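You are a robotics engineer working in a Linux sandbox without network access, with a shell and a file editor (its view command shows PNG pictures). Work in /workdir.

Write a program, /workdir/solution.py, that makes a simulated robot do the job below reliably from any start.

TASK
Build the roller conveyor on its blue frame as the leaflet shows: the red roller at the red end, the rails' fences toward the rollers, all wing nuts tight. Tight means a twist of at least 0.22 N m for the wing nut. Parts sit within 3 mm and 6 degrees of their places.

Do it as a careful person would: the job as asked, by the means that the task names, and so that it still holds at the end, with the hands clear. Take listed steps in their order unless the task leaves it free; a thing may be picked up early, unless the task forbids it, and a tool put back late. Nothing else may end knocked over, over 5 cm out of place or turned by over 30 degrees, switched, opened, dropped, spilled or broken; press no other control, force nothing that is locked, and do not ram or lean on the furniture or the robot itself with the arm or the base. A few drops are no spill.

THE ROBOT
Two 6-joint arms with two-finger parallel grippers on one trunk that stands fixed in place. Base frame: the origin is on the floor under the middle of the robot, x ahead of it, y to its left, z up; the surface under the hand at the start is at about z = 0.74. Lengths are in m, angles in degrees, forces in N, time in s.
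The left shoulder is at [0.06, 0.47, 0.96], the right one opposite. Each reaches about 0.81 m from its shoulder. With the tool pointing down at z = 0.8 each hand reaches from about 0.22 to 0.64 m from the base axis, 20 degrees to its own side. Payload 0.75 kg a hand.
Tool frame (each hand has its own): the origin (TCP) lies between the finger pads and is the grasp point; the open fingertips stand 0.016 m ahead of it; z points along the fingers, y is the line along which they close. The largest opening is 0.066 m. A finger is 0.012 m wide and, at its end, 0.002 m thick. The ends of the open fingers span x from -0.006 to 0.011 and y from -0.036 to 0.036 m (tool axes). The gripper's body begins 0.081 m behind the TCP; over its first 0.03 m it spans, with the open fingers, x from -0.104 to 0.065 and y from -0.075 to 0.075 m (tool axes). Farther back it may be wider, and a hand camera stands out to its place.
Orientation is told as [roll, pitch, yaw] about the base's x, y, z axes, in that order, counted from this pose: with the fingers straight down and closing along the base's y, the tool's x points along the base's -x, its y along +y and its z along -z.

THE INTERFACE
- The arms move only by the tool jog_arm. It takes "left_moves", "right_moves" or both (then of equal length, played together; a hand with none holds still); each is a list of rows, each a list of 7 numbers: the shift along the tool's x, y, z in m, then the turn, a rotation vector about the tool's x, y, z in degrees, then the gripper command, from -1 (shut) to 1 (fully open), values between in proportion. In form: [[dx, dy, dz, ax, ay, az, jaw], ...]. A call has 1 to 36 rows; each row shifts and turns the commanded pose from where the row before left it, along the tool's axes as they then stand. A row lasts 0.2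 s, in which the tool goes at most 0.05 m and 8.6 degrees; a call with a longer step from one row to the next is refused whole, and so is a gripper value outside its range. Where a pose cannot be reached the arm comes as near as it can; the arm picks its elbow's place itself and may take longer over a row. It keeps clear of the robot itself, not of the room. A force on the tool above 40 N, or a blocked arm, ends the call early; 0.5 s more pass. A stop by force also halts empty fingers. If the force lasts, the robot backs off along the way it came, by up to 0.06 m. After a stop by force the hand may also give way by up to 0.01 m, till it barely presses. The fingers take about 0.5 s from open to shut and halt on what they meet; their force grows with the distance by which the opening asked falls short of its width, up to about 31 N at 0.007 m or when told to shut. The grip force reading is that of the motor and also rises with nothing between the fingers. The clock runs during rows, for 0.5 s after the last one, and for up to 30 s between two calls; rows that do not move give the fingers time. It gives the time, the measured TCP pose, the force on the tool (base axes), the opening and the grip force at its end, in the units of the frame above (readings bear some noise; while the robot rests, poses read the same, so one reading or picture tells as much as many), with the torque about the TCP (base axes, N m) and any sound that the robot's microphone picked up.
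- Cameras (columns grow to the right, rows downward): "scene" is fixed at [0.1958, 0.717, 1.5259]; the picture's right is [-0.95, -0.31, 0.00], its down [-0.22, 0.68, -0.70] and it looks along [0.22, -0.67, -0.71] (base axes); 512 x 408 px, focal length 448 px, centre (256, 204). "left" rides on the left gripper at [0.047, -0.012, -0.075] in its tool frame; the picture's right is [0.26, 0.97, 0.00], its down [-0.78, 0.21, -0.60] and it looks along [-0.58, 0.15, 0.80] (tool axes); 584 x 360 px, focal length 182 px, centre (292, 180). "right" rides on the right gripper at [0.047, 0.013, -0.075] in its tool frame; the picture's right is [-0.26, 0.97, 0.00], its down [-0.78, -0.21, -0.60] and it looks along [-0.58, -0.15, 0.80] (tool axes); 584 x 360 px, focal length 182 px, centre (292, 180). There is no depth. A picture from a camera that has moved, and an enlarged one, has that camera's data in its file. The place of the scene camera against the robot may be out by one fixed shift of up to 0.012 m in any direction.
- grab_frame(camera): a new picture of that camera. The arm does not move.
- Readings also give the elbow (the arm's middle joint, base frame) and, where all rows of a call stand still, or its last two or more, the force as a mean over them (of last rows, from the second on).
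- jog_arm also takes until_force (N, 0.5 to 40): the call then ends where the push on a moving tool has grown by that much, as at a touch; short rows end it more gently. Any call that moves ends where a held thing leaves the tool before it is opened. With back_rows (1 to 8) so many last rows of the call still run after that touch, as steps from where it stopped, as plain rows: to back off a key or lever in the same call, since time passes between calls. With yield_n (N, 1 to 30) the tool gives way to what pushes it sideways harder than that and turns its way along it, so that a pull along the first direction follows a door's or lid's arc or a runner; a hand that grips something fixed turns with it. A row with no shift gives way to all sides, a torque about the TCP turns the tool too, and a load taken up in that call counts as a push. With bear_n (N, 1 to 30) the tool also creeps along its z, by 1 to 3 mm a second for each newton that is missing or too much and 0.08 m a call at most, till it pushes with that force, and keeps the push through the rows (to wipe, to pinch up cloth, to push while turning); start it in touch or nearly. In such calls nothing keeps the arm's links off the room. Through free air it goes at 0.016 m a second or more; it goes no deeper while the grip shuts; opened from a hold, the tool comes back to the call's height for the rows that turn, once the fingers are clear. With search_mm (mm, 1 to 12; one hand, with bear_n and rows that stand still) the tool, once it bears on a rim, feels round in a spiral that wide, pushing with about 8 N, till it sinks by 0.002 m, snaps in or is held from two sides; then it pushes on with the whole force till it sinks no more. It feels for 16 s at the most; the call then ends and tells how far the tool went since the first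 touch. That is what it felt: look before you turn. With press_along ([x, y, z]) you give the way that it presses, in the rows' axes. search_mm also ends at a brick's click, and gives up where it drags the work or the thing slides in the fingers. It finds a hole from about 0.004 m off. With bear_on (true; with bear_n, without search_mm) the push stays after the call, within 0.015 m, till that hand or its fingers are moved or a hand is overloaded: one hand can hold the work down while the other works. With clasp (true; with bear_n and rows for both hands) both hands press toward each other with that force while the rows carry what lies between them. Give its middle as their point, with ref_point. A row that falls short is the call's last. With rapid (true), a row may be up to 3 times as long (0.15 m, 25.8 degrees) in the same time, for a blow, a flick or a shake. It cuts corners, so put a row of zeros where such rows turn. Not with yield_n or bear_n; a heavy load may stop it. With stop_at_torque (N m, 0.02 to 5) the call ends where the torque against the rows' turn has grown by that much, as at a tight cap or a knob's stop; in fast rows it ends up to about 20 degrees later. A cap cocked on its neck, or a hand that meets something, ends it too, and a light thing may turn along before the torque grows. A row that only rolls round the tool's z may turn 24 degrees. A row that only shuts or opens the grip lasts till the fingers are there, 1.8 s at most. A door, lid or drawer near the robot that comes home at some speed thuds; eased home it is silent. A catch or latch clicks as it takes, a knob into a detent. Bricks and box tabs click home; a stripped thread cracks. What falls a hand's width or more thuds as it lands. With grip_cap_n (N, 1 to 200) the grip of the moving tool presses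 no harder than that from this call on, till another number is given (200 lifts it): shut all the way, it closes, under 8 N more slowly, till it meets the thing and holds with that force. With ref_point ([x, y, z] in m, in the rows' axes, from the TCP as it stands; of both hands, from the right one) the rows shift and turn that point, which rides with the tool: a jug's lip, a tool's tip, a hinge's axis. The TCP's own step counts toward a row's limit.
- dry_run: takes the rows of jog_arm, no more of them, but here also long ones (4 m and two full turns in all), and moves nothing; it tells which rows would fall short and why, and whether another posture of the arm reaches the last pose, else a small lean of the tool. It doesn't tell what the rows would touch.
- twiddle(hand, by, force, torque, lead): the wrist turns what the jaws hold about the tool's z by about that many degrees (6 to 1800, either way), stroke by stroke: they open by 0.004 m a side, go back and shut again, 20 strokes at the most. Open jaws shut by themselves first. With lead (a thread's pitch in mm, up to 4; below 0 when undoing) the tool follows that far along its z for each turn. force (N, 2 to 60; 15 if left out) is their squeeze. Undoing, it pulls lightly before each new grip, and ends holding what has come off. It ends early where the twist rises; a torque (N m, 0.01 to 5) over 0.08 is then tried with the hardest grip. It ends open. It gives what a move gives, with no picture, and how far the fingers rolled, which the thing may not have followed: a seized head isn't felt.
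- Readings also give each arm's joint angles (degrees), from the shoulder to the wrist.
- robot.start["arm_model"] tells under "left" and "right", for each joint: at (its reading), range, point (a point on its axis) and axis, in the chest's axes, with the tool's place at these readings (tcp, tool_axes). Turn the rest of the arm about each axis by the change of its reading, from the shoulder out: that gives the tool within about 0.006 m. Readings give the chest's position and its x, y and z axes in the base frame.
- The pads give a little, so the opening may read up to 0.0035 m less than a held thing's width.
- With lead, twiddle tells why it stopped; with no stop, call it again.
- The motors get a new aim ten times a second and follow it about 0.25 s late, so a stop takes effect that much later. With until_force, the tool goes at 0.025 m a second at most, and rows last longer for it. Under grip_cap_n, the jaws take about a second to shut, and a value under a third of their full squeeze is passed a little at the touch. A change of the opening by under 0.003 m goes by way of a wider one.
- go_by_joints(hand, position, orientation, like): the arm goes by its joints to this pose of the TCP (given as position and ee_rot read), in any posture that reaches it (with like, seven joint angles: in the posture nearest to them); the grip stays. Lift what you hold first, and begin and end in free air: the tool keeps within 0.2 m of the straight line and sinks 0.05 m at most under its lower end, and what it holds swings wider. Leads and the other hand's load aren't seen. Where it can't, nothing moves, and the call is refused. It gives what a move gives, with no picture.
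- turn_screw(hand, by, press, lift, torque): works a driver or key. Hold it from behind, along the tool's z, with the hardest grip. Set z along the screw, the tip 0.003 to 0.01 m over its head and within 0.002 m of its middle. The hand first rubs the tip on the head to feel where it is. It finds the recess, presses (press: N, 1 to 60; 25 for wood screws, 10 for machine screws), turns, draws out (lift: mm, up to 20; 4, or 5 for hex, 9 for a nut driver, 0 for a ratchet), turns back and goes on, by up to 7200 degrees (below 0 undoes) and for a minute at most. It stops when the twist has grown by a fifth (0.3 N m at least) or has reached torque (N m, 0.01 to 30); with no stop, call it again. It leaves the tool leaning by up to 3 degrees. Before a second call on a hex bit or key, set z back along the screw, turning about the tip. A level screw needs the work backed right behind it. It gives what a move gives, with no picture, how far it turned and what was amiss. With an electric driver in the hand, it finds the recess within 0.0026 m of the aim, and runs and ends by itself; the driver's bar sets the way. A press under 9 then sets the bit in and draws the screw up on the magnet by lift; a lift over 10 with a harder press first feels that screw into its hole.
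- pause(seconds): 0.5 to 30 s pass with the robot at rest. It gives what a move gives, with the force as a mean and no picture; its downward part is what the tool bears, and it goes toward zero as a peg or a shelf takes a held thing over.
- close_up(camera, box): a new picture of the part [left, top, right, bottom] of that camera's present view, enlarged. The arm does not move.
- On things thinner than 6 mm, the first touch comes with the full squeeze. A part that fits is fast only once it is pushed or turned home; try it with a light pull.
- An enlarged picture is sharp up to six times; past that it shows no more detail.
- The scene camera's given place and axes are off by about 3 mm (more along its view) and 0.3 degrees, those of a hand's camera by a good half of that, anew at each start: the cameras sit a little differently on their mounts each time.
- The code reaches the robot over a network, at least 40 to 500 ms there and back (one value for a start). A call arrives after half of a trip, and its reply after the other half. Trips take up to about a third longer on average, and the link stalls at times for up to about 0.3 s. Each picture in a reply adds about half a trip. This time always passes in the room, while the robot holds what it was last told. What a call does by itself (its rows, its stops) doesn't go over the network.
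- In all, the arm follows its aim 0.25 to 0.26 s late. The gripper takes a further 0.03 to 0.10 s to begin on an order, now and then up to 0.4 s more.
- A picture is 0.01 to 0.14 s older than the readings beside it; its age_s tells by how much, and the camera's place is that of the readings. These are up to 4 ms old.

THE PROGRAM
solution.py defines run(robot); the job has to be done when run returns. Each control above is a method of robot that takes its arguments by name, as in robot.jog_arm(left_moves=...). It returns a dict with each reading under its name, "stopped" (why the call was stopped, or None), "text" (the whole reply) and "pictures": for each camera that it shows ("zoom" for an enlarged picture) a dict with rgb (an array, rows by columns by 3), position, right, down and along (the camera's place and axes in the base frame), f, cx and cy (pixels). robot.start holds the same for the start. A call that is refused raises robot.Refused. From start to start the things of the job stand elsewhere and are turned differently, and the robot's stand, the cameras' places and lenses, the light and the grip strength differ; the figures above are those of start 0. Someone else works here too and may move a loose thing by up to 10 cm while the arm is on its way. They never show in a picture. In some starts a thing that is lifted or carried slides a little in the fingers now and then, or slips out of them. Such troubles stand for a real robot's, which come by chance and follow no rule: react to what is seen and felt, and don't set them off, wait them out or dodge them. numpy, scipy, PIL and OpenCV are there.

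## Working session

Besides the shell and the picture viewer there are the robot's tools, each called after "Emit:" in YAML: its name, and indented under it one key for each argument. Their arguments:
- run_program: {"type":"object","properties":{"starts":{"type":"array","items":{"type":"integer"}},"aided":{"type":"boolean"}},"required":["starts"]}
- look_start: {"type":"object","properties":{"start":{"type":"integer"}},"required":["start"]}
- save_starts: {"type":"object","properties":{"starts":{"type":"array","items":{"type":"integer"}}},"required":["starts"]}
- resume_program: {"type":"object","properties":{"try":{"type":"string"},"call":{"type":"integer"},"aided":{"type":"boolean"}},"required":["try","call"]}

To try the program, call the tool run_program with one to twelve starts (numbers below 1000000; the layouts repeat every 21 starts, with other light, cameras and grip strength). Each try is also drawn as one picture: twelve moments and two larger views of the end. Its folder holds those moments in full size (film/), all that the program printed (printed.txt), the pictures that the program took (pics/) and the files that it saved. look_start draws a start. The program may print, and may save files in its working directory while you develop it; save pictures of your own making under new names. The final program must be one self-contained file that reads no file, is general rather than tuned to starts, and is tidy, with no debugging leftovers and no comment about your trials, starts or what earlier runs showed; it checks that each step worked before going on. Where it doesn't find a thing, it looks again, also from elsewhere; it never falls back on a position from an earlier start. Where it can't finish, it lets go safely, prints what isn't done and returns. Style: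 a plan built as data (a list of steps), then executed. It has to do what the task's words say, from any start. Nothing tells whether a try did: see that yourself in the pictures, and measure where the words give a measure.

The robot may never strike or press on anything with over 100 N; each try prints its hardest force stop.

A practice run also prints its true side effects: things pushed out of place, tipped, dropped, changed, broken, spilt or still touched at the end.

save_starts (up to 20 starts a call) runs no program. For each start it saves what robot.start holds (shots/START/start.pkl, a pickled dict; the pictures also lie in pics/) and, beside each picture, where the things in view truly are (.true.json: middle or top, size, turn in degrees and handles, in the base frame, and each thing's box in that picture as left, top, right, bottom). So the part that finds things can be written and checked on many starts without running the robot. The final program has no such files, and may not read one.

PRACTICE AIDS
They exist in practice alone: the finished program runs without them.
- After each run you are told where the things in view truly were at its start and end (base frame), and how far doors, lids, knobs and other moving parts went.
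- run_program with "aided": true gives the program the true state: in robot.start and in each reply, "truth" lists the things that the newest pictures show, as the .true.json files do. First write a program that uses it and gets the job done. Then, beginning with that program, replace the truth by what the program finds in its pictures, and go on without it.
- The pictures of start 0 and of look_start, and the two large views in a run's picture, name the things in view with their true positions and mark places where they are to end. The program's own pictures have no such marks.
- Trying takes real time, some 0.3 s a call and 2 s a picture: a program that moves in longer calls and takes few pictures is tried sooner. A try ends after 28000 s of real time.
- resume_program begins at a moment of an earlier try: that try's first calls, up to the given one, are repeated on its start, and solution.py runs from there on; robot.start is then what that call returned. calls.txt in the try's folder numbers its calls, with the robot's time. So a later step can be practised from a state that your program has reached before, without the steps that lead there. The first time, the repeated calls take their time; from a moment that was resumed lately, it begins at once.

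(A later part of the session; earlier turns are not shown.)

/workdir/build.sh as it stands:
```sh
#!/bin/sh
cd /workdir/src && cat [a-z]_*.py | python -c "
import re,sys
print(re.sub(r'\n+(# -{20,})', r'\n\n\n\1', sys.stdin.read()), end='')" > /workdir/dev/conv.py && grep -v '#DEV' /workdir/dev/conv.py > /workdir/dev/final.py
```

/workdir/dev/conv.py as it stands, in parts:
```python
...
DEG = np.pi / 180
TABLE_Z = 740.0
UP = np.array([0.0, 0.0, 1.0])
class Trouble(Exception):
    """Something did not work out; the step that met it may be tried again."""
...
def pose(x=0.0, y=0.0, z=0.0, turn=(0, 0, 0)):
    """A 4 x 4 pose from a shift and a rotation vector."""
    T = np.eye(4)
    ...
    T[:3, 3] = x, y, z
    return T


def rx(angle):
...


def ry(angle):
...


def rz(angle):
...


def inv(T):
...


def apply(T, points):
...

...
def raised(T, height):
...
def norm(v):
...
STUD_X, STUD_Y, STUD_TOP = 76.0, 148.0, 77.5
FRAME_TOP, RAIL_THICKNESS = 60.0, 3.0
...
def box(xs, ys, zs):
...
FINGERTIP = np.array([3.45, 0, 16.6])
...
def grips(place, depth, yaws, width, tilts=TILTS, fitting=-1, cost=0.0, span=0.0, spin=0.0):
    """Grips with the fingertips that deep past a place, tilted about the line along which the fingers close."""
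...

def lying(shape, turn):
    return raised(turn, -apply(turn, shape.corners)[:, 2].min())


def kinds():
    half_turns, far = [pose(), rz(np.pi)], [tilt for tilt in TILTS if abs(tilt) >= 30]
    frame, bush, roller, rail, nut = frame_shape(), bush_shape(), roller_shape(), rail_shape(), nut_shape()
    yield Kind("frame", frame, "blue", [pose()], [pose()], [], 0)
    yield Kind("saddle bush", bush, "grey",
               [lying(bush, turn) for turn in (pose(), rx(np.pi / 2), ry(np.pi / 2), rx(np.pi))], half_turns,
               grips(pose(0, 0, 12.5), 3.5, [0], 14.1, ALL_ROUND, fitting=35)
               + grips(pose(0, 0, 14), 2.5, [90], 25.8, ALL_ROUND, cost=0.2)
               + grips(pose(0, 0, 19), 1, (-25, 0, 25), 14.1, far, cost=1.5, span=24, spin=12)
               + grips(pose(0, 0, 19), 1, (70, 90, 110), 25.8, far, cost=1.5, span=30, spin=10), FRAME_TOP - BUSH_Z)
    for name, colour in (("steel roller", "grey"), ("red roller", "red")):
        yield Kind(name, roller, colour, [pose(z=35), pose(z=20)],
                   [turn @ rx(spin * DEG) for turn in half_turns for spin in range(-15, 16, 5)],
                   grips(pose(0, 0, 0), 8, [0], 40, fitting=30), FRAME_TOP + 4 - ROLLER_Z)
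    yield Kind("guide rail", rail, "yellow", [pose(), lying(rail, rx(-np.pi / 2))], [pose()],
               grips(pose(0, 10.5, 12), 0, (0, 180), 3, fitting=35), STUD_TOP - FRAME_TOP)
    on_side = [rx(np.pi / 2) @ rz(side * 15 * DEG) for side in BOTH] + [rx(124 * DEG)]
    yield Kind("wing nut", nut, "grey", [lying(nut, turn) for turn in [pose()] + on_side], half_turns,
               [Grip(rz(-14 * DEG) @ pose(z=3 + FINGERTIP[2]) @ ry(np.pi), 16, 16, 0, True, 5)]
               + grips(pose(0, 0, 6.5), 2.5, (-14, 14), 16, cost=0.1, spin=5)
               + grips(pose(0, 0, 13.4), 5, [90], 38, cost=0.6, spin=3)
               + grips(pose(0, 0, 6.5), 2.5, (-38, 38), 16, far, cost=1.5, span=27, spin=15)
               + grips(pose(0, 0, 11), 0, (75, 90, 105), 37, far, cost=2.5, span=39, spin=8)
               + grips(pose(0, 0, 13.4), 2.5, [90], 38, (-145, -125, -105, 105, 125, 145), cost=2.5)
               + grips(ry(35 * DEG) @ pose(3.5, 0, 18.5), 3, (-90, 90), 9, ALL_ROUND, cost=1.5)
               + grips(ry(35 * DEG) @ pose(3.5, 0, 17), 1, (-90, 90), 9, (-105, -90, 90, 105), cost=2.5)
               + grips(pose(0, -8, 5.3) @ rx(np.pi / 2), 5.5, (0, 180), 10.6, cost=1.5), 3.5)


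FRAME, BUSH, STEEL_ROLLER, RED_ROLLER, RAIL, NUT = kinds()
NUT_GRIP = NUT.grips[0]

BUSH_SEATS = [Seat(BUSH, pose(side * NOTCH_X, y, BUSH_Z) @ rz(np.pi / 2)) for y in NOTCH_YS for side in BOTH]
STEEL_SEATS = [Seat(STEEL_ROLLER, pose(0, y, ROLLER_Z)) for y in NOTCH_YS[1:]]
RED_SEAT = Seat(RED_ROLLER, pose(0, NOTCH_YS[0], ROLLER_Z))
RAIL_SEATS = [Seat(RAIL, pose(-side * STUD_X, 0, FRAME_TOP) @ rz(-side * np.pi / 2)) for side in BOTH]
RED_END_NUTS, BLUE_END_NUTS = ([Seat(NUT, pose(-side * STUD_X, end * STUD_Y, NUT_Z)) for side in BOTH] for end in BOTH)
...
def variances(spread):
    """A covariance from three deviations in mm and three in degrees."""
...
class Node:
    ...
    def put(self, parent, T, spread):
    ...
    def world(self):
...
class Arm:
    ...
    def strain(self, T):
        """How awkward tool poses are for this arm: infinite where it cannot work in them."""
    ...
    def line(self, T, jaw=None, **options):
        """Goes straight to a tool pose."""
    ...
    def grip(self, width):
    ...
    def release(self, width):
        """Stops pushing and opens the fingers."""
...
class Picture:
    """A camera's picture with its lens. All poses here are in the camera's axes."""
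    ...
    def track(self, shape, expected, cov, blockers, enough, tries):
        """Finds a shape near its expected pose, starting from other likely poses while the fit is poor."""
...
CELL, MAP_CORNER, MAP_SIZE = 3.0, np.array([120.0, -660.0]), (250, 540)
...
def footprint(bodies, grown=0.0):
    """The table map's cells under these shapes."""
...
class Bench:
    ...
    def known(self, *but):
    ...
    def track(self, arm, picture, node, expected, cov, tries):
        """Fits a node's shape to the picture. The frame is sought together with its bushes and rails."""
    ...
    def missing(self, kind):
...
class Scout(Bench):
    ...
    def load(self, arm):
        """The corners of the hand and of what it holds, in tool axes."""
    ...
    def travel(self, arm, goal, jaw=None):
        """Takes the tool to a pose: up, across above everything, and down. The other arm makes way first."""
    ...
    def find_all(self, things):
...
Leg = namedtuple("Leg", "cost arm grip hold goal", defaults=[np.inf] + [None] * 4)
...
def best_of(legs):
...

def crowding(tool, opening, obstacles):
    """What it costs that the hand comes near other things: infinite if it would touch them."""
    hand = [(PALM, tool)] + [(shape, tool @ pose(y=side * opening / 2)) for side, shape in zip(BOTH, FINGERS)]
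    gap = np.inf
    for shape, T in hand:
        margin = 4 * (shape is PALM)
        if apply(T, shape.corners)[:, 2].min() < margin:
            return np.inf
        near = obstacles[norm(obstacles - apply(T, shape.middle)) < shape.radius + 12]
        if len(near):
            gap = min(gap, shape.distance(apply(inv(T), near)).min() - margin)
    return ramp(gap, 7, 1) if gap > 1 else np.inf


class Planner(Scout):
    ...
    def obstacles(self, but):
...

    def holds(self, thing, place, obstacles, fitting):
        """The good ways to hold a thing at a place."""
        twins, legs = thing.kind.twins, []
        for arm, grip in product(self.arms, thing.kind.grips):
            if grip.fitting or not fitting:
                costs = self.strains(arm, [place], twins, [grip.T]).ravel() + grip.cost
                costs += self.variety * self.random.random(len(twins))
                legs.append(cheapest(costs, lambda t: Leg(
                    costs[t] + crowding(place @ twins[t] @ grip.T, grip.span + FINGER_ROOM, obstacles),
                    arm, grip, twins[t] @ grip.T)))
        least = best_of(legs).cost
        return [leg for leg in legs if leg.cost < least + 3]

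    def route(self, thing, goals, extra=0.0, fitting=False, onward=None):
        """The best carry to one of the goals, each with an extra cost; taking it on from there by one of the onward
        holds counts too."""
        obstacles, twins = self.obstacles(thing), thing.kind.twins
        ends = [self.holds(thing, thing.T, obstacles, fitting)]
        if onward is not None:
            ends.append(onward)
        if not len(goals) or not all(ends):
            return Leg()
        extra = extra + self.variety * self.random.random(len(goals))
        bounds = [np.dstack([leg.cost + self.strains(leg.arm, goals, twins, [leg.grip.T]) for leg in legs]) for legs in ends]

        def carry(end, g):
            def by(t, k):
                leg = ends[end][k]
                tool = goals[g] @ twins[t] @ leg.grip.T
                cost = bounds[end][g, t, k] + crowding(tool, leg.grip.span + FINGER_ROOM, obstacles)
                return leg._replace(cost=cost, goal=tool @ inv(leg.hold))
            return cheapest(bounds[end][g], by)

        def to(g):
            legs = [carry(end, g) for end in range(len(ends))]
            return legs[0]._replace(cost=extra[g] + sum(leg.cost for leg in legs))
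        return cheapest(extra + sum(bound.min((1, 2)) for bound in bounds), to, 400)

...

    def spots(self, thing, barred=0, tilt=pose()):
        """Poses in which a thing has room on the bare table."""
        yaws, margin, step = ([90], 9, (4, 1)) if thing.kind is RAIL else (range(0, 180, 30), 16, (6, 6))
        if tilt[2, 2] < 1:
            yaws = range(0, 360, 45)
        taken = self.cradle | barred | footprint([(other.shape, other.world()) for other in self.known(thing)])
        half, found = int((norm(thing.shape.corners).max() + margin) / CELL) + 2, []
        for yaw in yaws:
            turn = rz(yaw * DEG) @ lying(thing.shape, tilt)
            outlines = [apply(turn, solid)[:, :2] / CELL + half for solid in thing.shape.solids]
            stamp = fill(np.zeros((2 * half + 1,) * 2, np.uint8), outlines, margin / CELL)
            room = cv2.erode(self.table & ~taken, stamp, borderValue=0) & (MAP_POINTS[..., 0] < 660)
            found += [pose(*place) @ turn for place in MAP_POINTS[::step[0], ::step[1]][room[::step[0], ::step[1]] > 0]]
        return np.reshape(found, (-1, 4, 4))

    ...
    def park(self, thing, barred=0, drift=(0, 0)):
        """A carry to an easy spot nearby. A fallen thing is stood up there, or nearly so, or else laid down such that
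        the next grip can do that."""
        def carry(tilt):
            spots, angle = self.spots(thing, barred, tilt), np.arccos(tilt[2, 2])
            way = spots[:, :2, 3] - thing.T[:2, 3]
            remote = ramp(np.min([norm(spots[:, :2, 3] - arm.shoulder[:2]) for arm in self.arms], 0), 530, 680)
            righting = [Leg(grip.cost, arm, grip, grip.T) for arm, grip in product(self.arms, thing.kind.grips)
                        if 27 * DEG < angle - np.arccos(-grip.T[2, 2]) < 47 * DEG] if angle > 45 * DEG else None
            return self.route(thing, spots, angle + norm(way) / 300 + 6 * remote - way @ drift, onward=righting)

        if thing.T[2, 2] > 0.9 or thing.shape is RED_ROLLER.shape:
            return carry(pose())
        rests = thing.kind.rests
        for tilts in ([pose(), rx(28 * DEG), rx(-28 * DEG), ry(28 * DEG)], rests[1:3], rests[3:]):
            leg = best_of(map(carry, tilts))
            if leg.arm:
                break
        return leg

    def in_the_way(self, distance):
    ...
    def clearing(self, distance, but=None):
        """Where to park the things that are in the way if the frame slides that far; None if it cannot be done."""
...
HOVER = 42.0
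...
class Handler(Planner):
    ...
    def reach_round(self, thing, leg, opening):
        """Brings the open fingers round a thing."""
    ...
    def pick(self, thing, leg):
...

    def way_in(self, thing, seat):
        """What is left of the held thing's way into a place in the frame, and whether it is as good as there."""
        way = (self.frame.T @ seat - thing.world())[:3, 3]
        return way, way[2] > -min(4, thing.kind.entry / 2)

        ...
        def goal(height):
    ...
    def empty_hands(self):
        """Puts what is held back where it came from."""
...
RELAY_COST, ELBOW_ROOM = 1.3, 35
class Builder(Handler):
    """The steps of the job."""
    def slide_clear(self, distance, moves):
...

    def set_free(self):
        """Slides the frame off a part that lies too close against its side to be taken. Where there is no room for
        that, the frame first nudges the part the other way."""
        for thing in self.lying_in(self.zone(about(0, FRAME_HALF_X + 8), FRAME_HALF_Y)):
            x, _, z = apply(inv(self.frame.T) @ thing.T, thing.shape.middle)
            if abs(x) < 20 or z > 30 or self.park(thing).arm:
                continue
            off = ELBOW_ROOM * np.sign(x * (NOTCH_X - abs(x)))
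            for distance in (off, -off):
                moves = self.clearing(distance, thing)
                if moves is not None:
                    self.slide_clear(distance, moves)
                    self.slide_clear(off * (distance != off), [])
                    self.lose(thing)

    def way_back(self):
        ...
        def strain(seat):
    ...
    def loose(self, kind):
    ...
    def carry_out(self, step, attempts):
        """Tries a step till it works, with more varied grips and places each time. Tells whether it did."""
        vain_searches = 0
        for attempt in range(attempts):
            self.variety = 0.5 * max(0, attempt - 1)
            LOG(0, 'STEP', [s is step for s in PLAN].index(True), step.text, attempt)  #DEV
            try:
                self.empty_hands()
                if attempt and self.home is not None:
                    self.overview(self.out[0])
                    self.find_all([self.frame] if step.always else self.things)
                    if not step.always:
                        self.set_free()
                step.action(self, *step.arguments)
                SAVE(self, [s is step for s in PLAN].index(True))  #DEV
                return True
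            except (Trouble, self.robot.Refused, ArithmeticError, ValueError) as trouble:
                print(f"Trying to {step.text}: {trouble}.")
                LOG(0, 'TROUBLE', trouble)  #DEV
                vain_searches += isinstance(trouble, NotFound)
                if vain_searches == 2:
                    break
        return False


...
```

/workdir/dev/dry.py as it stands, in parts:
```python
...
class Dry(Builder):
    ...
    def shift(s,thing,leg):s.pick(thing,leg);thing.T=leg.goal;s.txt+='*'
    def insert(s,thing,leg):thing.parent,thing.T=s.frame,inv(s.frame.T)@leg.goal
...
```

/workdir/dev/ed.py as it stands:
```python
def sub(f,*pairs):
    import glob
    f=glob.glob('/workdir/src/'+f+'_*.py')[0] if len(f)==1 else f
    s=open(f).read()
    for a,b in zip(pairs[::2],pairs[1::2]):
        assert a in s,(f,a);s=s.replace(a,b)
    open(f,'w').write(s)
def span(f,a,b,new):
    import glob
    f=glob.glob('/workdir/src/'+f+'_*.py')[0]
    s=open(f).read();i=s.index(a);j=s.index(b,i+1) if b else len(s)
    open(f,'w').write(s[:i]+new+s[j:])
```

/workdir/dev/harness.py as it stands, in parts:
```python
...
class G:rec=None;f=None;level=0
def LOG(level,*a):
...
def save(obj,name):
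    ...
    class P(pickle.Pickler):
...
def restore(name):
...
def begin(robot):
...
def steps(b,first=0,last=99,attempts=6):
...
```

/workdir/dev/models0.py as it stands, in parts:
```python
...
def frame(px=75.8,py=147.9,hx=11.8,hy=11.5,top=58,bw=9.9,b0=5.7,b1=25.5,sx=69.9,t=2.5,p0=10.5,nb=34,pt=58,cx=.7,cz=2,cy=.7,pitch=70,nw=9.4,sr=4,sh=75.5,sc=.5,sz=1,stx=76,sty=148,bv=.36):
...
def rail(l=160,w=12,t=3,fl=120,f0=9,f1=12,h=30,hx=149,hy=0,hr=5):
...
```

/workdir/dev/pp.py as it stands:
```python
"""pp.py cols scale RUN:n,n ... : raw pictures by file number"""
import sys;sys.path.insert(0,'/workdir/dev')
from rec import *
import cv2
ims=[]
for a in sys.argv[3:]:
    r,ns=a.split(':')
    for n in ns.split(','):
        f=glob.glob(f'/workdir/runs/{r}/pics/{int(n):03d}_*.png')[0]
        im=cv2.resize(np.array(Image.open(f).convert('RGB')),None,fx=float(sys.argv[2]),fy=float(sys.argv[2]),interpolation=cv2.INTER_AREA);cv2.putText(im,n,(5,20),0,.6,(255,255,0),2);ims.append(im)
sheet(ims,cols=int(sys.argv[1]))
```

```bash
cd /workdir; for d in runs/033*; do echo $d $(stat -c %y $d/solution.py | cut -c12-19) $(stat -c %y $d/pics/$(ls -t $d/pics | head -1) | cut -c12-19) $(stat -c %y $d/film.png | cut -c12-19); done; uptime; ps aux --sort=-%cpu | head -5 | cut -c1-150; cat dev/fallen.py; ls runs/033_start202/film; python - <<'E'
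from PIL import Image
a=Image.open('/workdir/runs/033_start202/film.png').crop((0,600,1280,1000));b=Image.open('/workdir/runs/033_start211/film.png').crop((0,600,1280,1000))
m=Image.new('RGB',(1280,800));m.paste(a,(0,0));m.paste(b,(0,400));m.save('/tmp/m.png')
E
```

```text
runs/033_start200 11:27:38 00:00:00 00:00:00
runs/033_start201 11:27:56 00:00:00 00:00:00
runs/033_start202 11:27:38 00:00:00 00:00:00
runs/033_start203 11:27:37 00:00:00 00:00:00
runs/033_start204 11:27:55 00:00:00 00:00:00
runs/033_start205 11:27:37 00:00:00 00:00:00
runs/033_start206 11:28:00 00:00:00 00:00:00
runs/033_start207 11:27:58 00:00:00 00:00:00
runs/033_start208 11:28:17 00:00:00 00:00:00
runs/033_start209 11:28:17 00:00:00 00:00:00
runs/033_start210 11:28:19 00:00:00 00:00:00
runs/033_start211 11:28:20 00:00:00 00:00:00
 12:47:35 up 21:24,  0 users,  load average: 0.24, 0.11, 0.35
USER       PID %CPU %MEM    VSZ   RSS TTY      STAT START   TIME COMMAND
agent    12145  5.8  0.0   5820  3140 ?        S    12:47   0:00 bash /dev/fd/3
root      9616  1.1  0.0      0     0 ?        I    09:10   2:25 [kdamond.0]
root         1  0.6  0.3  67808 14728 ?        S<Ll Dec22   8:36 /process_api --firecracker-init --addr 0.0.0.0:2024 --max-ws-buffer-size 32768 --bloc
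"""fallen.py : plans the righting of fallen parts offline"""
import sys;sys.path.insert(0,'/workdir/dev')
from dry import *
G.level=-1;rng=np.random.default_rng(int(sys.argv[2]));kind={'nut':NUT,'bush':BUSH}[sys.argv[1]]
for n in range(21):
    b=restore('/workdir/runs/025_start%d/state_%d.pkl'%([43,47,54,71][n%4],16 if kind is NUT else 3));b.__class__=Dry;b.txt='';b.shown=1
    th=b.loose(kind)[rng.integers(4)];k=1+n%3;th.T=pose(*th.T[:2,3])@rz(rng.uniform(0,6.28))@kind.rests[k];t=time.time();out=f'{th.T[:2,3].round()} rest {k}:'
    for _ in range(4):
        leg=b.park(th)
        if not leg.arm:out+=' NONE';break
        out+=' | %s c%.1f w%.0f lean %.0f/%.0f up %.2f at %s'%(leg.arm.name[0],leg.cost,leg.grip.width,np.arccos(-(th.T@leg.hold)[2,2])/DEG,np.arccos(-(leg.goal@leg.hold)[2,2])/DEG,leg.goal[2,2],leg.goal[:2,3].round())
        th.T=leg.goal
        if th.T[2,2]>.8:break
    print('%.0fs'%(time.time()-t),out,flush=True)
00_0s.png
01_40s.png
02_89s.png
03_137s.png
04_199s.png
05_335s.png
06_466s.png
07_720s.png
08_842s.png
09_992s.png
10_1223s.png
11_1356s.png
```

View /tmp/m.png

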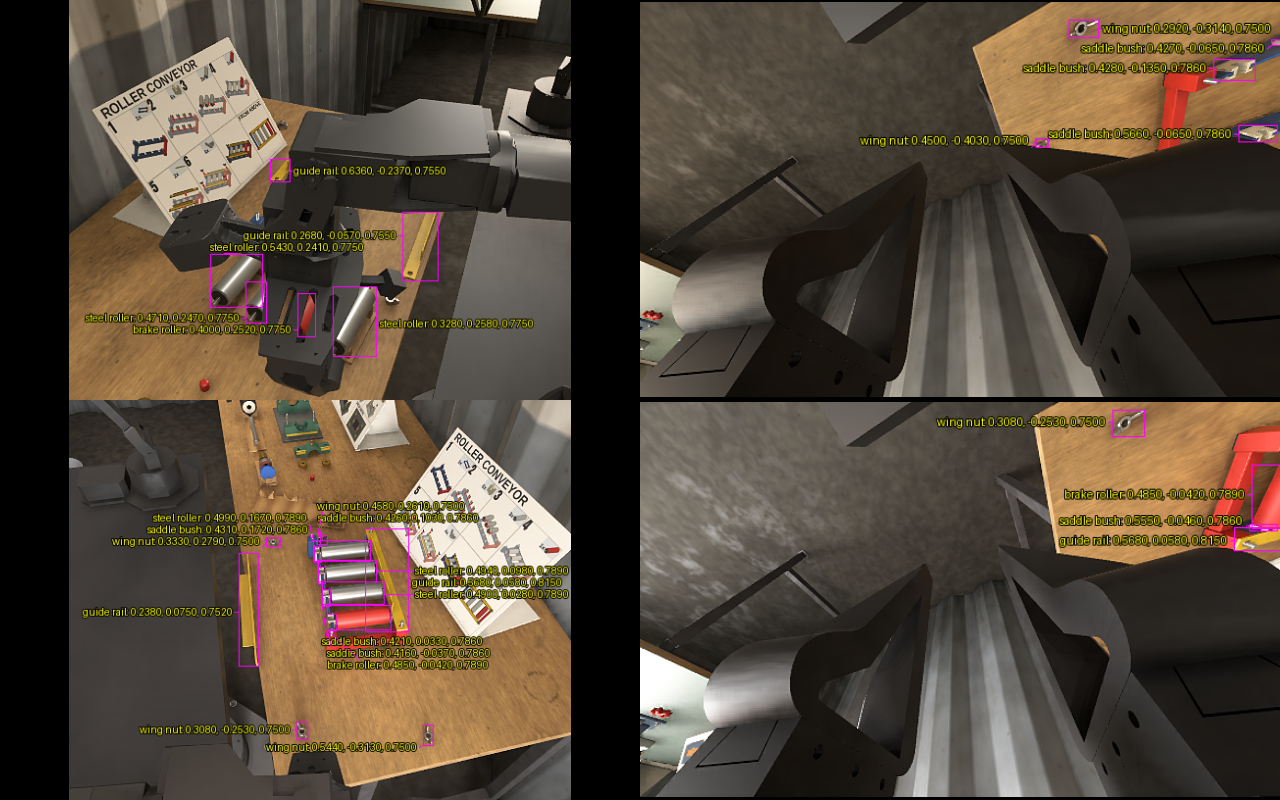

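```bash
cd /workdir; tail -130 runs/033_start202/calls.txt | awk '{printf "%s:%s:%s ", $1,$2,substr($4,1,3)}'; echo; ls runs/033_start202/pics/*.png | sort -t/ -k4 -n | tail -50 | xargs -n1 basename | tr '\n' ' '; N=$(ls runs/033_start202/pics/*.png | xargs -n1 basename | sort -n | tail -36 | cut -d_ -f1 | tr '\n' ',' | sed 's/,$//'); python dev/pp.py 6 0.38 033_start202:$N; head -3 runs/033_start202/calls.txt | cut -c1-300; tail -3 runs/033_start202/calls.txt | cut -c1-300
```

```text
652:1133.6:clo 653:1134.9:jog 654:1136.0:jog 655:1137.1:jog 656:1138.2:jog 657:1139.3:jog 658:1140.5:jog 659:1142.0:jog 660:1143.7:jog 661:1145.2:jog 662:1146.9:jog 663:1154.9:jog 664:1156.0:jog 665:1156.2:clo 666:1161.1:jog 667:1161.3:gra 668:1161.7:clo 669:1172.1:jog 670:1172.3:clo 671:1174.4:jog 672:1174.6:clo 673:1176.6:jog 674:1176.8:clo 675:1178.9:jog 676:1179.1:clo 677:1181.2:jog 678:1181.4:clo 679:1183.4:jog 680:1183.6:clo 681:1190.0:jog 682:1195.7:jog 683:1195.9:clo 684:1197.2:jog 685:1198.3:jog 686:1200.2:jog 687:1200.4:clo 688:1202.1:jog 689:1203.8:jog 690:1204.0:clo 691:1210.1:jog 692:1210.3:clo 693:1212.2:jog 694:1214.0:jog 695:1215.3:jog 696:1217.2:jog 697:1217.4:clo 698:1222.5:jog 699:1227.8:jog 700:1228.0:clo 701:1229.3:jog 702:1230.4:jog 703:1232.3:jog 704:1232.5:gra 705:1234.2:jog 706:1235.9:jog 707:1236.1:gra 708:1240.0:jog 709:1240.2:gra 710:1242.0:jog 711:1243.7:jog 712:1245.0:jog 713:1246.9:jog 714:1247.1:clo 715:1248.9:jog 716:1256.6:jog 717:1256.8:clo 718:1259.0:jog 719:1259.2:clo 720:1260.5:jog 721:1261.6:jog 722:1262.7:jog 723:1264.3:jog 724:1269.2:jog 725:1269.4:clo 726:1270.8:jog 727:1271.9:jog 728:1273.8:jog 729:1274.0:clo 730:1275.3:jog 731:1276.4:jog 732:1277.6:jog 733:1279.1:jog 734:1280.4:jog 735:1281.7:jog 736:1283.1:jog 737:1284.4:jog 738:1285.7:jog 739:1287.0:jog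 740:1288.3:jog 741:1289.8:jog 742:1291.1:jog 743:1292.5:jog 744:1293.8:jog 745:1295.2:jog 746:1296.5:jog 747:1297.8:jog 748:1299.1:jog 749:1300.4:jog 750:1301.7:jog 751:1303.0:jog 752:1304.3:jog 753:1305.7:jog 754:1307.0:jog 755:1308.3:jog 756:1309.6:jog 757:1310.9:jog 758:1312.2:jog 759:1313.5:jog 760:1314.8:jog 761:1316.1:jog 762:1317.4:jog 763:1318.7:jog 764:1320.1:jog 765:1321.4:jog 766:1322.7:jog 767:1324.0:jog 768:1325.3:jog 769:1326.6:jog 770:1327.9:jog 771:1329.2:jog 772:1331.7:jog 773:1333.3:jog 774:1335.8:jog 775:1337.7:jog 776:1339.9:jog 777:1342.2:jog 778:1346.9:jog 779:1350.8:jog 780:1351.1:clo 781:1356.2:jog 
614_zoom.png 618_zoom.png 621_zoom.png 623_zoom.png 628_zoom.png 632_zoom.png 636_zoom.png 639_zoom.png 641_zoom.png 642_zoom.png 647_zoom.png 648_left.png 660_zoom.png 663_zoom.png 667_zoom.png 671_zoom.png 675_zoom.png 677_zoom.png 682_zoom.png 685_zoom.png 689_zoom.png 692_zoom.png 695_zoom.png 700_zoom.png 704_zoom.png 708_zoom.png 721_zoom.png 724_right.png 725_zoom.png 727_zoom.png 729_zoom.png 731_zoom.png 733_zoom.png 735_zoom.png 737_zoom.png 740_zoom.png 744_zoom.png 747_zoom.png 749_zoom.png 754_zoom.png 758_zoom.png 762_right.png 765_right.png 767_right.png 772_zoom.png 775_zoom.png 777_zoom.png 783_zoom.png 787_zoom.png 839_zoom.png 1 4.9 s jog_arm
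2 8.0 s jog_arm
3 8.2 s grab_frame
779 1350.8 s jog_arm
780 1351.1 s close_up
781 1356.2 s jog_arm
```

View /tmp/m.png

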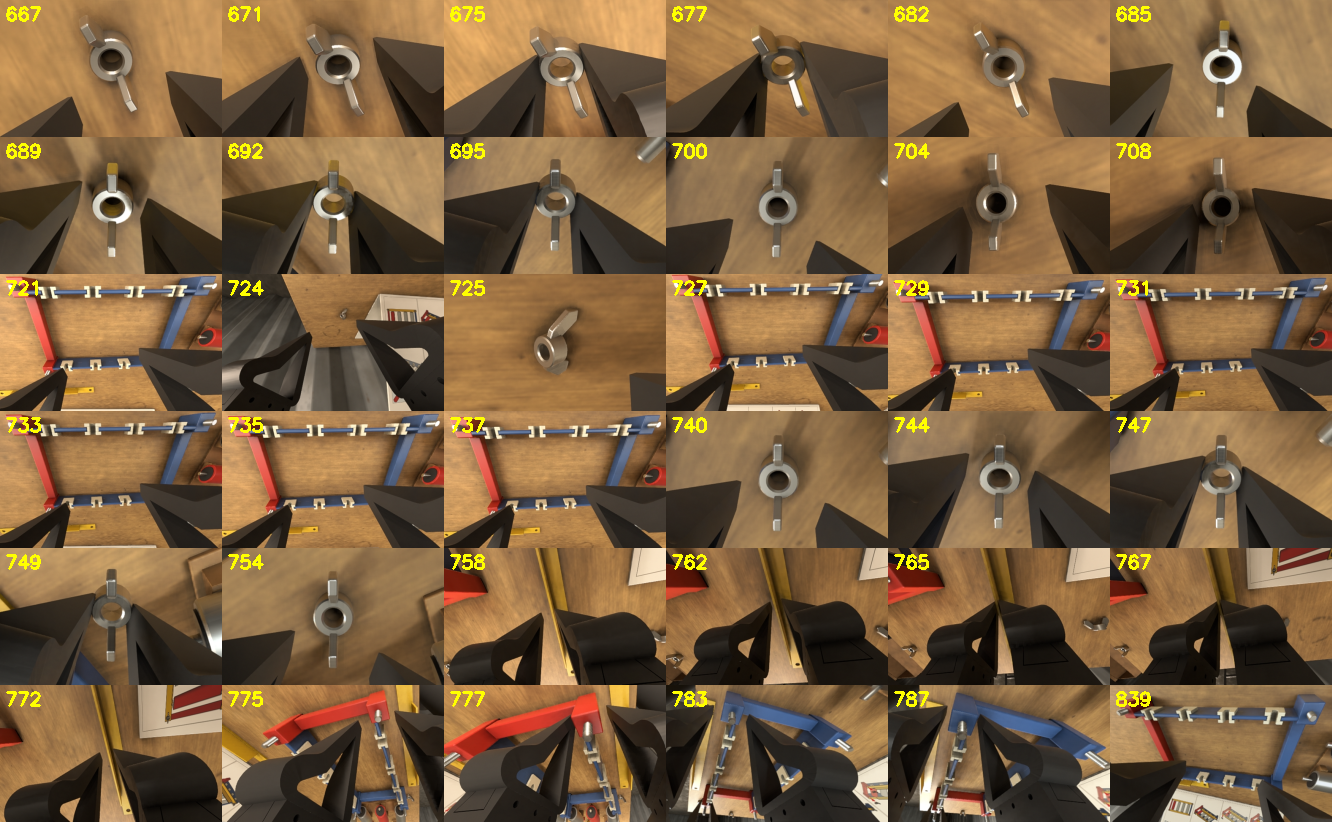

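```bash
cd /workdir; export OMP_NUM_THREADS=1 OPENBLAS_NUM_THREADS=1; cat > dev/n202.py <<'E'
import sys;sys.path.insert(0,'/workdir/dev')
from dry import *
import json
from PIL import Image
def load_pic(n):
    j=json.load(open(f'runs/033_start202/pics/{n}.json'));j['rgb']=np.array(Image.open(f'runs/033_start202/pics/{n}.png').convert('RGB'))
    u,_,vt=np.linalg.svd(np.c_[j['right'],j['down'],j['along']]);C=pose(*(np.array(j['position'])*1000-TABLE_Z*UP));C[:3,:3]=u@vt
    return Picture(j),C
p,C=load_pic('704_zoom');ray=C[:3,:3]@np.r_[(np.array([285,175])-p.centre)/p.f,1];print('before',C[:3,3]+ray*(10-C[2,3])/ray[2])
p,C=load_pic('725_zoom');ray=C[:3,:3]@np.r_[(np.array([290,195])-p.centre)/p.f,1];P=C[:3,3]+ray*(8-C[2,3])/ray[2];print(P)
R=[]
for k,rest in enumerate(NUT.rests):
    for yaw in range(0,360,20):
        T=rz(yaw*DEG)@rest;T=pose(*P[:2]-apply(T,NUT.shape.middle)[:2])@T
        s=p.track(NUT.shape,inv(C)@T,variances((5,5,5,4,4,4)),[],1,1);R.append((s.quality,k,yaw,T))
R.sort(key=lambda r:-r[0]);print([r[:3] for r in R[:4]]);print(R[0][3]);pickle.dump(R[0][3],open('/tmp/n202.pkl','wb'))
b=restore('runs/032_start139/state_9.pkl');b.__class__=Dry;b.txt='';b.shown=1
nut=max(b.loose(NUT),key=lambda t:t.T[0,3]);print(nut.T[:3,3],[t.T[:2,3] for t in b.loose(RAIL)],b.frame.T[:2,3]);nut.T=R[0][3]
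print([(l.cost,l.grip.width) for l in b.holds(nut,nut.T,b.obstacles(nut),False)]);print(b.park(nut).cost)
E
python dev/n202.py; grep -n '' runs/033_start211/calls.txt | sed -n 110,200p | awk '{printf "%s:%s ", $1,substr($4,1,3)}' | sed 's/[0-9]*:\([0-9]*:\)/\1/g'; cat dev/surv.py; cat snap.sh
```

```text
before [ 728.76 -350.7    10.  ]
[ 735.96 -322.49    8.  ]
[(np.float64(0.7666545171334915), 3, 180), (np.float64(0.4135115700831828), 3, 160), (np.float64(0.3593771610751006), 2, 200), (np.float64(0.3424579802213134), 1, 180)]
[[  -1.      0.      0.    735.96]
 [   0.      0.56    0.83 -330.78]
 [   0.      0.83   -0.56   12.56]
 [   0.      0.      0.      1.  ]]
[ 726.11 -351.81    0.  ] [array([266.48, -59.71]), array([ 575.17, -237.26])] [383.29 -34.94]
[]
inf
110:clo 111:clo 112:clo 113:clo 114:jog 115:gra 116:clo 117:clo 118:jog 119:gra 120:jog 121:gra 122:jog 123:gra 124:jog 125:gra 126:jog 127:gra 128:jog 129:clo 130:jog 131:clo 132:jog 133:gra 134:jog 135:jog 136:jog 137:jog 138:jog 139:gra 140:jog 141:jog 142:jog 143:clo 144:jog 145:gra 146:clo 147:jog 148:clo 149:clo 150:jog 151:clo 152:jog 153:jog 154:jog 155:clo 156:jog 157:clo 158:jog 159:jog 160:jog 161:jog 162:clo 163:jog 164:jog 165:clo 166:jog 167:clo 168:jog 169:jog 170:jog 171:clo 172:jog 173:jog 174:clo 175:jog 176:jog 177:jog 178:jog 179:jog 180:jog 181:jog 182:jog 183:jog 184:jog 185:jog 186:jog 187:jog 188:jog 189:jog 190:jog 191:jog 192:jog 193:jog 194:jog 195:jog 196:jog 197:jog 198:jog 199:jog 200:jog import sys;sys.path.insert(0,'/workdir/dev')
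from harness import *
def run(robot):
    b=Builder(begin(robot));Builder.find_all=lambda s,t:print('missing',[x.kind.name for x in t if not x.known])
    steps(b,0,1,1)
#!/bin/sh
# snap.sh [wrapper] : freezes the dev code in a new folder and makes solution.py use it
cd /workdir && ./build.sh && d=/workdir/snap/$(date +%d_%H%M%S) && mkdir -p $d && cp dev/conv.py dev/harness.py dev/rec.py $d && sed "s#/workdir/dev#$d#" ${1:-dev/whole.py} > solution.py && echo $d
```

```bash
cd /workdir; export OMP_NUM_THREADS=1 OPENBLAS_NUM_THREADS=1; python - <<'E'
import sys;sys.path.insert(0,'dev')
from ed import *
sub('b','''def lying(shape, turn):''','''def rough_grips(shape, T):
    """Grips from all sides on a small part that lies at T, good enough to fetch it nearer."""
    x, y, _ = apply(T, shape.corners).mean(0)
    for yaw in range(0, 360, 15):
        place = inv(T) @ pose(x, y, 7) @ rz(yaw * DEG)
        span = 2 * abs(apply(inv(place), shape.corners)[:, 1]).max()
        yield from grips(place, 2.5, [0], 8, cost=span / 15, span=span, spin=10)


def lying(shape, turn):''',
'''               grips(pose(0, 10.5, 12), 0, (0, 180), 3, fitting=35), STUD_TOP - FRAME_TOP)''',
'''               grips(pose(0, 10.5, 12), 0, (0, 180), 3, fitting=35)
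               + grips(pose(0, 0, 1.5) @ rx(np.pi / 2), 3, (0, 180), 3), STUD_TOP - FRAME_TOP)''',
'''NUT_GRIP = NUT.grips[0]
''','''NUT_GRIP = NUT.grips[0]

# How a rail that lies on its fence tips back onto its foot, and where the fingers that tip it begin and end.
TIP_UP = pose(y=11.85) @ rx(np.pi / 2) @ pose(y=-11.85)
SWEEP = pose(y=16.5), pose(y=-24)
''')
sub('h','''    def holds(self, thing, place, obstacles, fitting):''','''    def holds(self, thing, place, obstacles, fitting, rough=False):''',
'''product(self.arms, thing.kind.grips):
            if grip.fitting''','''product(self.arms, rough_grips(thing.shape, place) if rough else thing.kind.grips):
            if grip.fitting''',
'''fitting=False, onward=None):''','''fitting=False, onward=None, rough=False):''',
'''ends = [self.holds(thing, thing.T, obstacles, fitting)]''','''ends = [self.holds(thing, thing.T, obstacles, fitting, rough)]''',
'''    def spots(self, thing,''','''    def bare_table(self, but):
        return self.table & ~self.cradle & ~footprint([(other.shape, other.world()) for other in self.known(but)])

    def spots(self, thing,''',
'''        taken = self.cradle | barred | footprint([(other.shape, other.world()) for other in self.known(thing)])
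''','''        free = self.bare_table(thing) & ~np.uint8(barred)
''','cv2.erode(self.table & ~taken,','cv2.erode(free,',
'''        the next grip can do that."""
        def carry(tilt):''','''        the next grip can do that, or at least fetched nearer."""
        def carry(tilt, rough=False):''',
'''            return self.route(thing, spots, angle + norm(way) / 300 + 6 * remote - way @ drift, onward=righting)
''','''            return self.route(thing, spots, angle + norm(way) / 300 + 6 * remote - way @ drift,
                              onward=None if rough else righting, rough=rough)
''',
'''            if leg.arm:
                break
        return leg
''','''            if leg.arm or thing.kind is RAIL:
                return leg
        return carry(pose(*-thing.T[:3, 3]) @ thing.T, rough=True)

    def room_to_tip(self, rail, poses):
        """For each of these poses of a rail that lies on its fence, whether its foot would come down on bare table."""
        foot = apply(TIP_UP, box(range(-160, 161, 10), (-16, -8, 0, 8), [0]))
        places = foot @ poses[:, :3, :3].swapaxes(1, 2) + poses[:, None, :3, 3]
        cells = np.clip(np.int32((places[..., :2] - MAP_CORNER) / CELL + 0.5), 0, np.subtract(MAP_SIZE, 1))
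        return (self.bare_table(rail)[cells[..., 1], cells[..., 0]] & (abs(places[..., 2]) < 6)).all(1)

    def sweep(self, rail):
        """The easiest way for shut fingers to tip a rail back onto its foot where it lies."""
        if not self.room_to_tip(rail, rail.T[None])[0]:
            return Leg()
        obstacles, legs = self.obstacles(rail), []
        for leg in self.holds(rail, rail.T @ TIP_UP @ SWEEP[1], obstacles, False):
            hold = TIP_UP @ SWEEP[0] @ leg.hold
            cost = leg.cost + leg.arm.strain(rail.T @ hold) + crowding(rail.T @ hold, 0, obstacles)
            legs.append(leg._replace(cost=cost, hold=hold))
        return best_of(legs)
''')
sub('i','''    def way_in(self''','''    def tip_up(self, rail):
        """Stands a rail that lies on its fence back on its foot, or else carries it to where there is room for that."""
        leg = self.sweep(rail)
        LOG(0, 'tip', rail.T[:3, 3], leg.cost)  #DEV
        if not leg.arm:
            spots = self.spots(rail, tilt=RAIL.rests[1])
            spots = spots[self.room_to_tip(rail, spots) & (norm(spots[:, :3, 3] - rail.T[:3, 3]) > 15)]
            self.shift(rail, self.route(rail, spots, norm(spots[:, :3, 3] - rail.T[:3, 3]) / 300))
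            return
        self.reach_round(rail, leg, 0)
        rail.put(None, rail.T @ TIP_UP, 0)
        rail.known = False
        leg.arm.line(rail.T @ SWEEP[1] @ leg.grip.T, speed=4)
        leg.arm.line(raised(leg.arm.tool.world(), HOVER))
        self.find_all([rail])

    def way_in(self''')
sub('j','''    def set_free(self):''','''    def stand_rails_up(self):
        for _ in range(4):
            fallen = [rail for rail in self.loose(RAIL) if rail.T[2, 1] < -0.8]
            if fallen:
                self.tip_up(fallen[0])

    def set_free(self):''','''                        self.set_free()
''','''                        self.stand_rails_up()
                        self.set_free()
''')
E
./build.sh; cat > dev/n202.py <<'E'
import sys;sys.path.insert(0,'/workdir/dev')
from dry import *
G.level=-1
b=restore('runs/032_start139/state_9.pkl');b.__class__=Dry;b.txt='';b.shown=1
th=max(b.loose(NUT),key=lambda t:t.T[0,3]);T0=pickle.load(open('/tmp/n202.pkl','rb'))
if sys.argv[1]=='nut':
  for T in [T0]+[pose(730,-330)@rz(y*DEG)@NUT.rests[k] for k,y in((1,40),(3,45),(2,130),(3,290))]:
    th.T=T;out='';t=time.time()
    for _ in range(4):
        leg=b.park(th)
        if not leg.arm:out+=' NONE';break
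        out+=' | %s c%.1f w%.0f/%.0f lean %.0f/%.0f up %.2f at %s'%(leg.arm.name[0],leg.cost,leg.grip.width,leg.grip.span,np.arccos(-(th.T@leg.hold)[2,2])/DEG,np.arccos(-(leg.goal@leg.hold)[2,2])/DEG,leg.goal[2,2],leg.goal[:2,3].round())
        th.T=leg.goal
        if th.T[2,2]>.8:break
    print('%.0fs'%(time.time()-t),out,flush=True)
else:
  for st in('032_start136/state_0','032_start139/state_0','032_start139/state_14','032_start136/state_14'):
   for yaw in(0,180):
    b=restore(f'runs/{st}.pkl');r=min(b.loose(RAIL),key=lambda t:t.T[0,3]);r.T=r.T@rz(yaw*DEG)@pose(y=-15)@RAIL.rests[1];t=time.time();out=f'{st} {r.T[:2,3].round()} {r.T[2,1]:.1f}'
    for _ in range(3):
        leg=b.sweep(r)
        if leg.arm:out+=' sweep %s %.1f tip at %s'%(leg.arm.name,leg.cost,apply(r.T@leg.hold,FINGERTIP).round());break
        sp=b.spots(r,tilt=RAIL.rests[1]);sp=sp[b.room_to_tip(r,sp)&(norm(sp[:,:3,3]-r.T[:3,3])>15)];leg=b.route(r,sp,norm(sp[:,:3,3]-r.T[:3,3])/300)
        if not leg.arm:out+=' NONE %d'%len(sp);break
        r.T=leg.goal;out+=' carry %.1f to %s %s'%(leg.cost,r.T[:2,3].round(),r.T[:2,2].round(1))
    print('%.0fs'%(time.time()-t),out,flush=True)
E
(timeout 40 python dev/n202.py nut > /tmp/d1.txt 2>&1 & timeout 40 python dev/n202.py rail > /tmp/d2.txt 2>&1; wait); cat /tmp/d1.txt /tmp/d2.txt; sed -n 136,146p runs/033_start211/calls.txt
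```

```text
3s  | r c7.4 w8/23 lean 30/30 up -0.56 at [ 534. -372.] | r c7.3 w11/11 lean 35/5 up 0.00 at [ 516. -372.] | r c4.6 w9/9 lean 20/43 up 0.88 at [ 516. -372.]
2s  | r c10.2 w11/11 lean 35/35 up 0.00 at [ 516. -336.] | r c4.6 w9/9 lean 33/34 up 0.88 at [ 516. -336.]
9s  | r c8.2 w8/38 lean 30/30 up -0.56 at [ 516. -318.] | r c7.6 w38/38 lean 1/1 up -0.56 at [ 516. -318.] | r c7.3 w11/11 lean 35/5 up 0.00 at [ 516. -336.] | r c4.6 w9/9 lean 33/34 up 0.88 at [ 516. -336.]
3s  | r c8.1 w8/43 lean 30/30 up 0.00 at [ 516. -318.] | r c5.9 w11/11 lean 0/0 up 0.00 at [ 516. -318.] | r c4.6 w9/9 lean 33/34 up 0.88 at [ 516. -318.]
2s  | r c8.0 w11/11 lean 35/5 up 0.00 at [ 534. -390.] | r c4.6 w9/9 lean 33/34 up 0.88 at [ 534. -372.]
0s 032_start136/state_0 [304. -50.] -1.0 carry 0.1 to [297. -36.] [-1.  0.] sweep right 0.5 tip at [282. -36.  12.]
0s 032_start136/state_0 [274. -50.] -1.0 sweep right 0.0 tip at [289. -50.  12.]
0s 032_start139/state_0 [310. -55.] -1.0 sweep right 0.2 tip at [295. -55.  12.]
0s 032_start139/state_0 [280. -55.] -1.0 sweep right 0.0 tip at [295. -55.  12.]
0s 032_start139/state_14 [282. -60.] -1.0 NONE 426
0s 032_start139/state_14 [252. -60.] -1.0 carry 1.4 to [ 432. -288.] [ 0.7 -0.7] sweep right 0.0 tip at [ 443. -299.   12.]
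0s 032_start136/state_14 [280. 171.] -1.0 carry 2.7 to [603. 204.] [ 0.7 -0.7] carry 2.6 to [645. 192.] [-0. -1.] sweep left 1.9 tip at [645. 177.  12.]
0s 032_start136/state_14 [250. 171.] -1.0 NONE 1065
136 293.6 s jog_arm
137 295.3 s jog_arm
138 297.2 s jog_arm
139 297.6 s grab_frame
140 300.3 s jog_arm
141 302.0 s jog_arm
142 305.8 s jog_arm
143 306.2 s close_up
144 309.5 s jog_arm
145 310.0 s grab_frame
146 311.8 s close_up
```

```bash
cd /workdir; export OMP_NUM_THREADS=1 OPENBLAS_NUM_THREADS=1; python - <<'E'
import sys;sys.path.insert(0,'dev')
from ed import *
span('i','    def tip_up(','        self.reach_round(rail, leg, 0)','''    def tip_up(self, rail, leg):
        """Tips a rail that lies on its fence back onto its foot, and sees how it has come to lie."""
        LOG(0, 'tip', rail.T[:3, 3], leg.cost)  #DEV
''')
span('j','    def stand_rails_up(','    def set_free(','''    def stand_rails_up(self):
        """Stands fallen rails up. To get room for that, it carries them elsewhere or slides the frame back."""
        for rail in self.loose(RAIL) * 4:
            if not on_its_fence(rail):
                continue
            sweep, carry, distance = self.sweep(rail), self.park(rail), min(ELBOW_ROOM, self.way_back())
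            if sweep.arm:
                self.tip_up(rail, sweep)
            elif carry.arm:
                self.shift(rail, carry)
            elif distance > 10:
                self.slide_clear(distance, self.clearing(distance))
            else:
                raise Trouble("the guide rail cannot be stood up")

''')
sub('h','''        rests = thing.kind.rests
''','''        rests = thing.kind.rests
        if on_its_fence(thing):
            spots = self.spots(thing, barred, rests[1])
            ways = norm(spots[:, :3, 3] - thing.T[:3, 3])
            roomy = self.room_to_tip(thing, spots) & (ways > 15)
            return self.route(thing, spots[roomy], ways[roomy] / 300)
''','''def crowding(''','''def on_its_fence(thing):
    return thing.kind is RAIL and thing.T[2, 1] < -0.8


def crowding(''')
E
cat > dev/tiptest.py <<'E'
import sys;sys.path.insert(0,'/workdir/dev')
from harness import *
import traceback
def run(robot):
    t0=time.time()
    b=Builder(begin(robot));fa=Builder.find_all;Builder.find_all=lambda s,t:print('missing',[x.kind.name for x in t if not x.known])
    S=conv.SURVEY;conv.SURVEY=S[:2]+S[4:5];steps(b,0,1,1);Builder.find_all=fa;conv.SURVEY=()
    print('survey',time.time()-t0)
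    try:
        for r in b.missing(RAIL)[:1]:r.T=pose(238,75);b.find_all([r])
        r=[r for r in b.loose(RAIL) if on_its_fence(r)][0]
        b.shift(r,b.park(r));print('carried',r.T)
        b.stand_rails_up();print([x.T for x in b.loose(RAIL)])
    except Exception:traceback.print_exc(file=sys.stdout)
    print('rail',time.time()-t0)
    try:
        b.empty_hands();arm=b.arms[0]
        nut=min(b.loose(NUT),key=lambda n:norm(n.T[:2,3]-(544,-313)))
        leg=b.route(nut,[nut.T]);b.pick(nut,leg);b.travel(arm,pose(560,-250,14)@rz(.5)@ry(-50*DEG)@rz(np.pi/2)@leg.hold)
        arm.release(30);nut.put(None,nut.world(),0);nut.known=False;arm.line(raised(arm.tool.world(),40));b.find_all([nut]);print('fallen',nut.T)
        sp=b.spots(nut,0,pose(*-nut.T[:3,3])@nut.T)
        leg=b.route(nut,sp,norm(sp[:,:2,3]-(500,-290))/100,rough=True);print('rough',leg.cost,leg.grip.span)
        for k in range(3):
            try:b.shift(nut,leg)
            except Trouble as e:print(e);b.empty_hands();b.find_all([nut])
            print(nut.T[:3,2:].T)
            if nut.T[2,2]>.95 or time.time()-t0>420:break
            leg=b.park(nut)
    except Exception:traceback.print_exc(file=sys.stdout)
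    print('nut',time.time()-t0)
E
./snap.sh dev/tiptest.py
```

```text
/workdir/snap/23_125000
```

Emit:
resume_program:
  try: "033_start211"
  call: 142

```text
start 211: the program crashed; ended at 306 s after 0 calls; force stops 0; side effects: none; picture: runs/034_start211/film.png
truly, at the start (base frame, m): saddle bush middle [0.359, -0.265, 0.754], turned 86.0 degrees; saddle bush middle [0.629, -0.192, 0.754], turned 131.0 degrees; saddle bush middle [0.43, -0.164, 0.754], turned -80.0 degrees; saddle bush middle [0.348, -0.325, 0.754], turned 165.0 degrees; saddle bush middle [0.379, -0.169, 0.754], turned -108.0 degrees; saddle bush middle [0.618, -0.124, 0.754], turned 152.0 degrees; saddle bush middle [0.702, -0.209, 0.754], turned 168.0 degrees; saddle bush middle [0.441, -0.261, 0.754], turned -57.0 degrees; steel roller middle [0.329, 0.433, 0.775], turned -22.0 degrees; steel roller middle [0.53, 0.353, 0.775], turned -22.0 degrees; steel roller middle [0.463, 0.38, 0.775], turned -22.0 degrees; brake roller middle [0.396, 0.406, 0.775], turned -22.0 degrees; guide rail middle [0.352, 0.059, 0.755], turned -92.0 degrees; guide rail middle [0.283, 0.073, 0.755], turned -92.0 degrees; wing nut middle [0.308, -0.253, 0.75], turned -71.0 degrees; wing nut middle [0.492, -0.153, 0.75], turned -71.0 degrees
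truly, at the end (base frame, m): saddle bush middle [0.359, -0.265, 0.754], turned 86.0 degrees; saddle bush middle [0.629, -0.192, 0.754], turned 131.0 degrees; saddle bush middle [0.43, -0.164, 0.754], turned -80.0 degrees; saddle bush middle [0.348, -0.325, 0.754], turned 165.0 degrees; saddle bush middle [0.379, -0.169, 0.754], turned -108.0 degrees; saddle bush middle [0.618, -0.124, 0.754], turned 152.0 degrees; saddle bush middle [0.702, -0.209, 0.754], turned 168.0 degrees; saddle bush middle [0.441, -0.261, 0.754], turned -57.0 degrees; steel roller middle [0.329, 0.433, 0.775], turned -22.0 degrees; steel roller middle [0.53, 0.353, 0.775], turned -22.0 degrees; steel roller middle [0.463, 0.38, 0.775], turned -22.0 degrees; brake roller middle [0.396, 0.406, 0.775], turned -22.0 degrees; guide rail middle [0.352, 0.059, 0.755], turned -92.0 degrees; guide rail middle [0.238, 0.075, 0.752], turned -93.0 degrees; wing nut middle [0.308, -0.253, 0.75], turned -71.0 degrees; wing nut middle [0.492, -0.153, 0.75], turned -71.0 degrees
Traceback (most recent call last):
  File "solution.py", line 6, in run
    b=Builder(begin(robot));fa=Builder.find_all;Builder.find_all=lambda s,t:print('missing',[x.kind.name for x in t if not x.known])
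  File "/workdir/snap/23_125000/conv.py", line 1325, in __init__
    super().__init__(robot)
    ~~~~~~~~~~~~~~~~^^^^^^^
  File "/workdir/snap/23_125000/conv.py", line 1114, in __init__
    super().__init__(robot)
    ~~~~~~~~~~~~~~~~^^^^^^^
  File "/workdir/snap/23_125000/conv.py", line 890, in __init__
    self.arms = [Arm(robot, self.belief, name) for name in ("right", "left")]
                 ~~~^^^^^^^^^^^^^^^^^^^^^^^^^^
  File "/workdir/snap/23_125000/conv.py", line 483, in __init__
    picture = robot.start["pictures"][name]
              ~~~~~~~~~~~~~~~~~~~~~~~^^^^^^
KeyError: 'right'
```

```bash
cd /workdir; sed -i "s/^    t0=time.time()$/    t0=time.time();robot.start['pictures']={c:robot.grab_frame(camera=c)['pictures'][c] for c in('left','right')}/" dev/tiptest.py; ./snap.sh dev/tiptest.py
```

```text
/workdir/snap/23_125309
```

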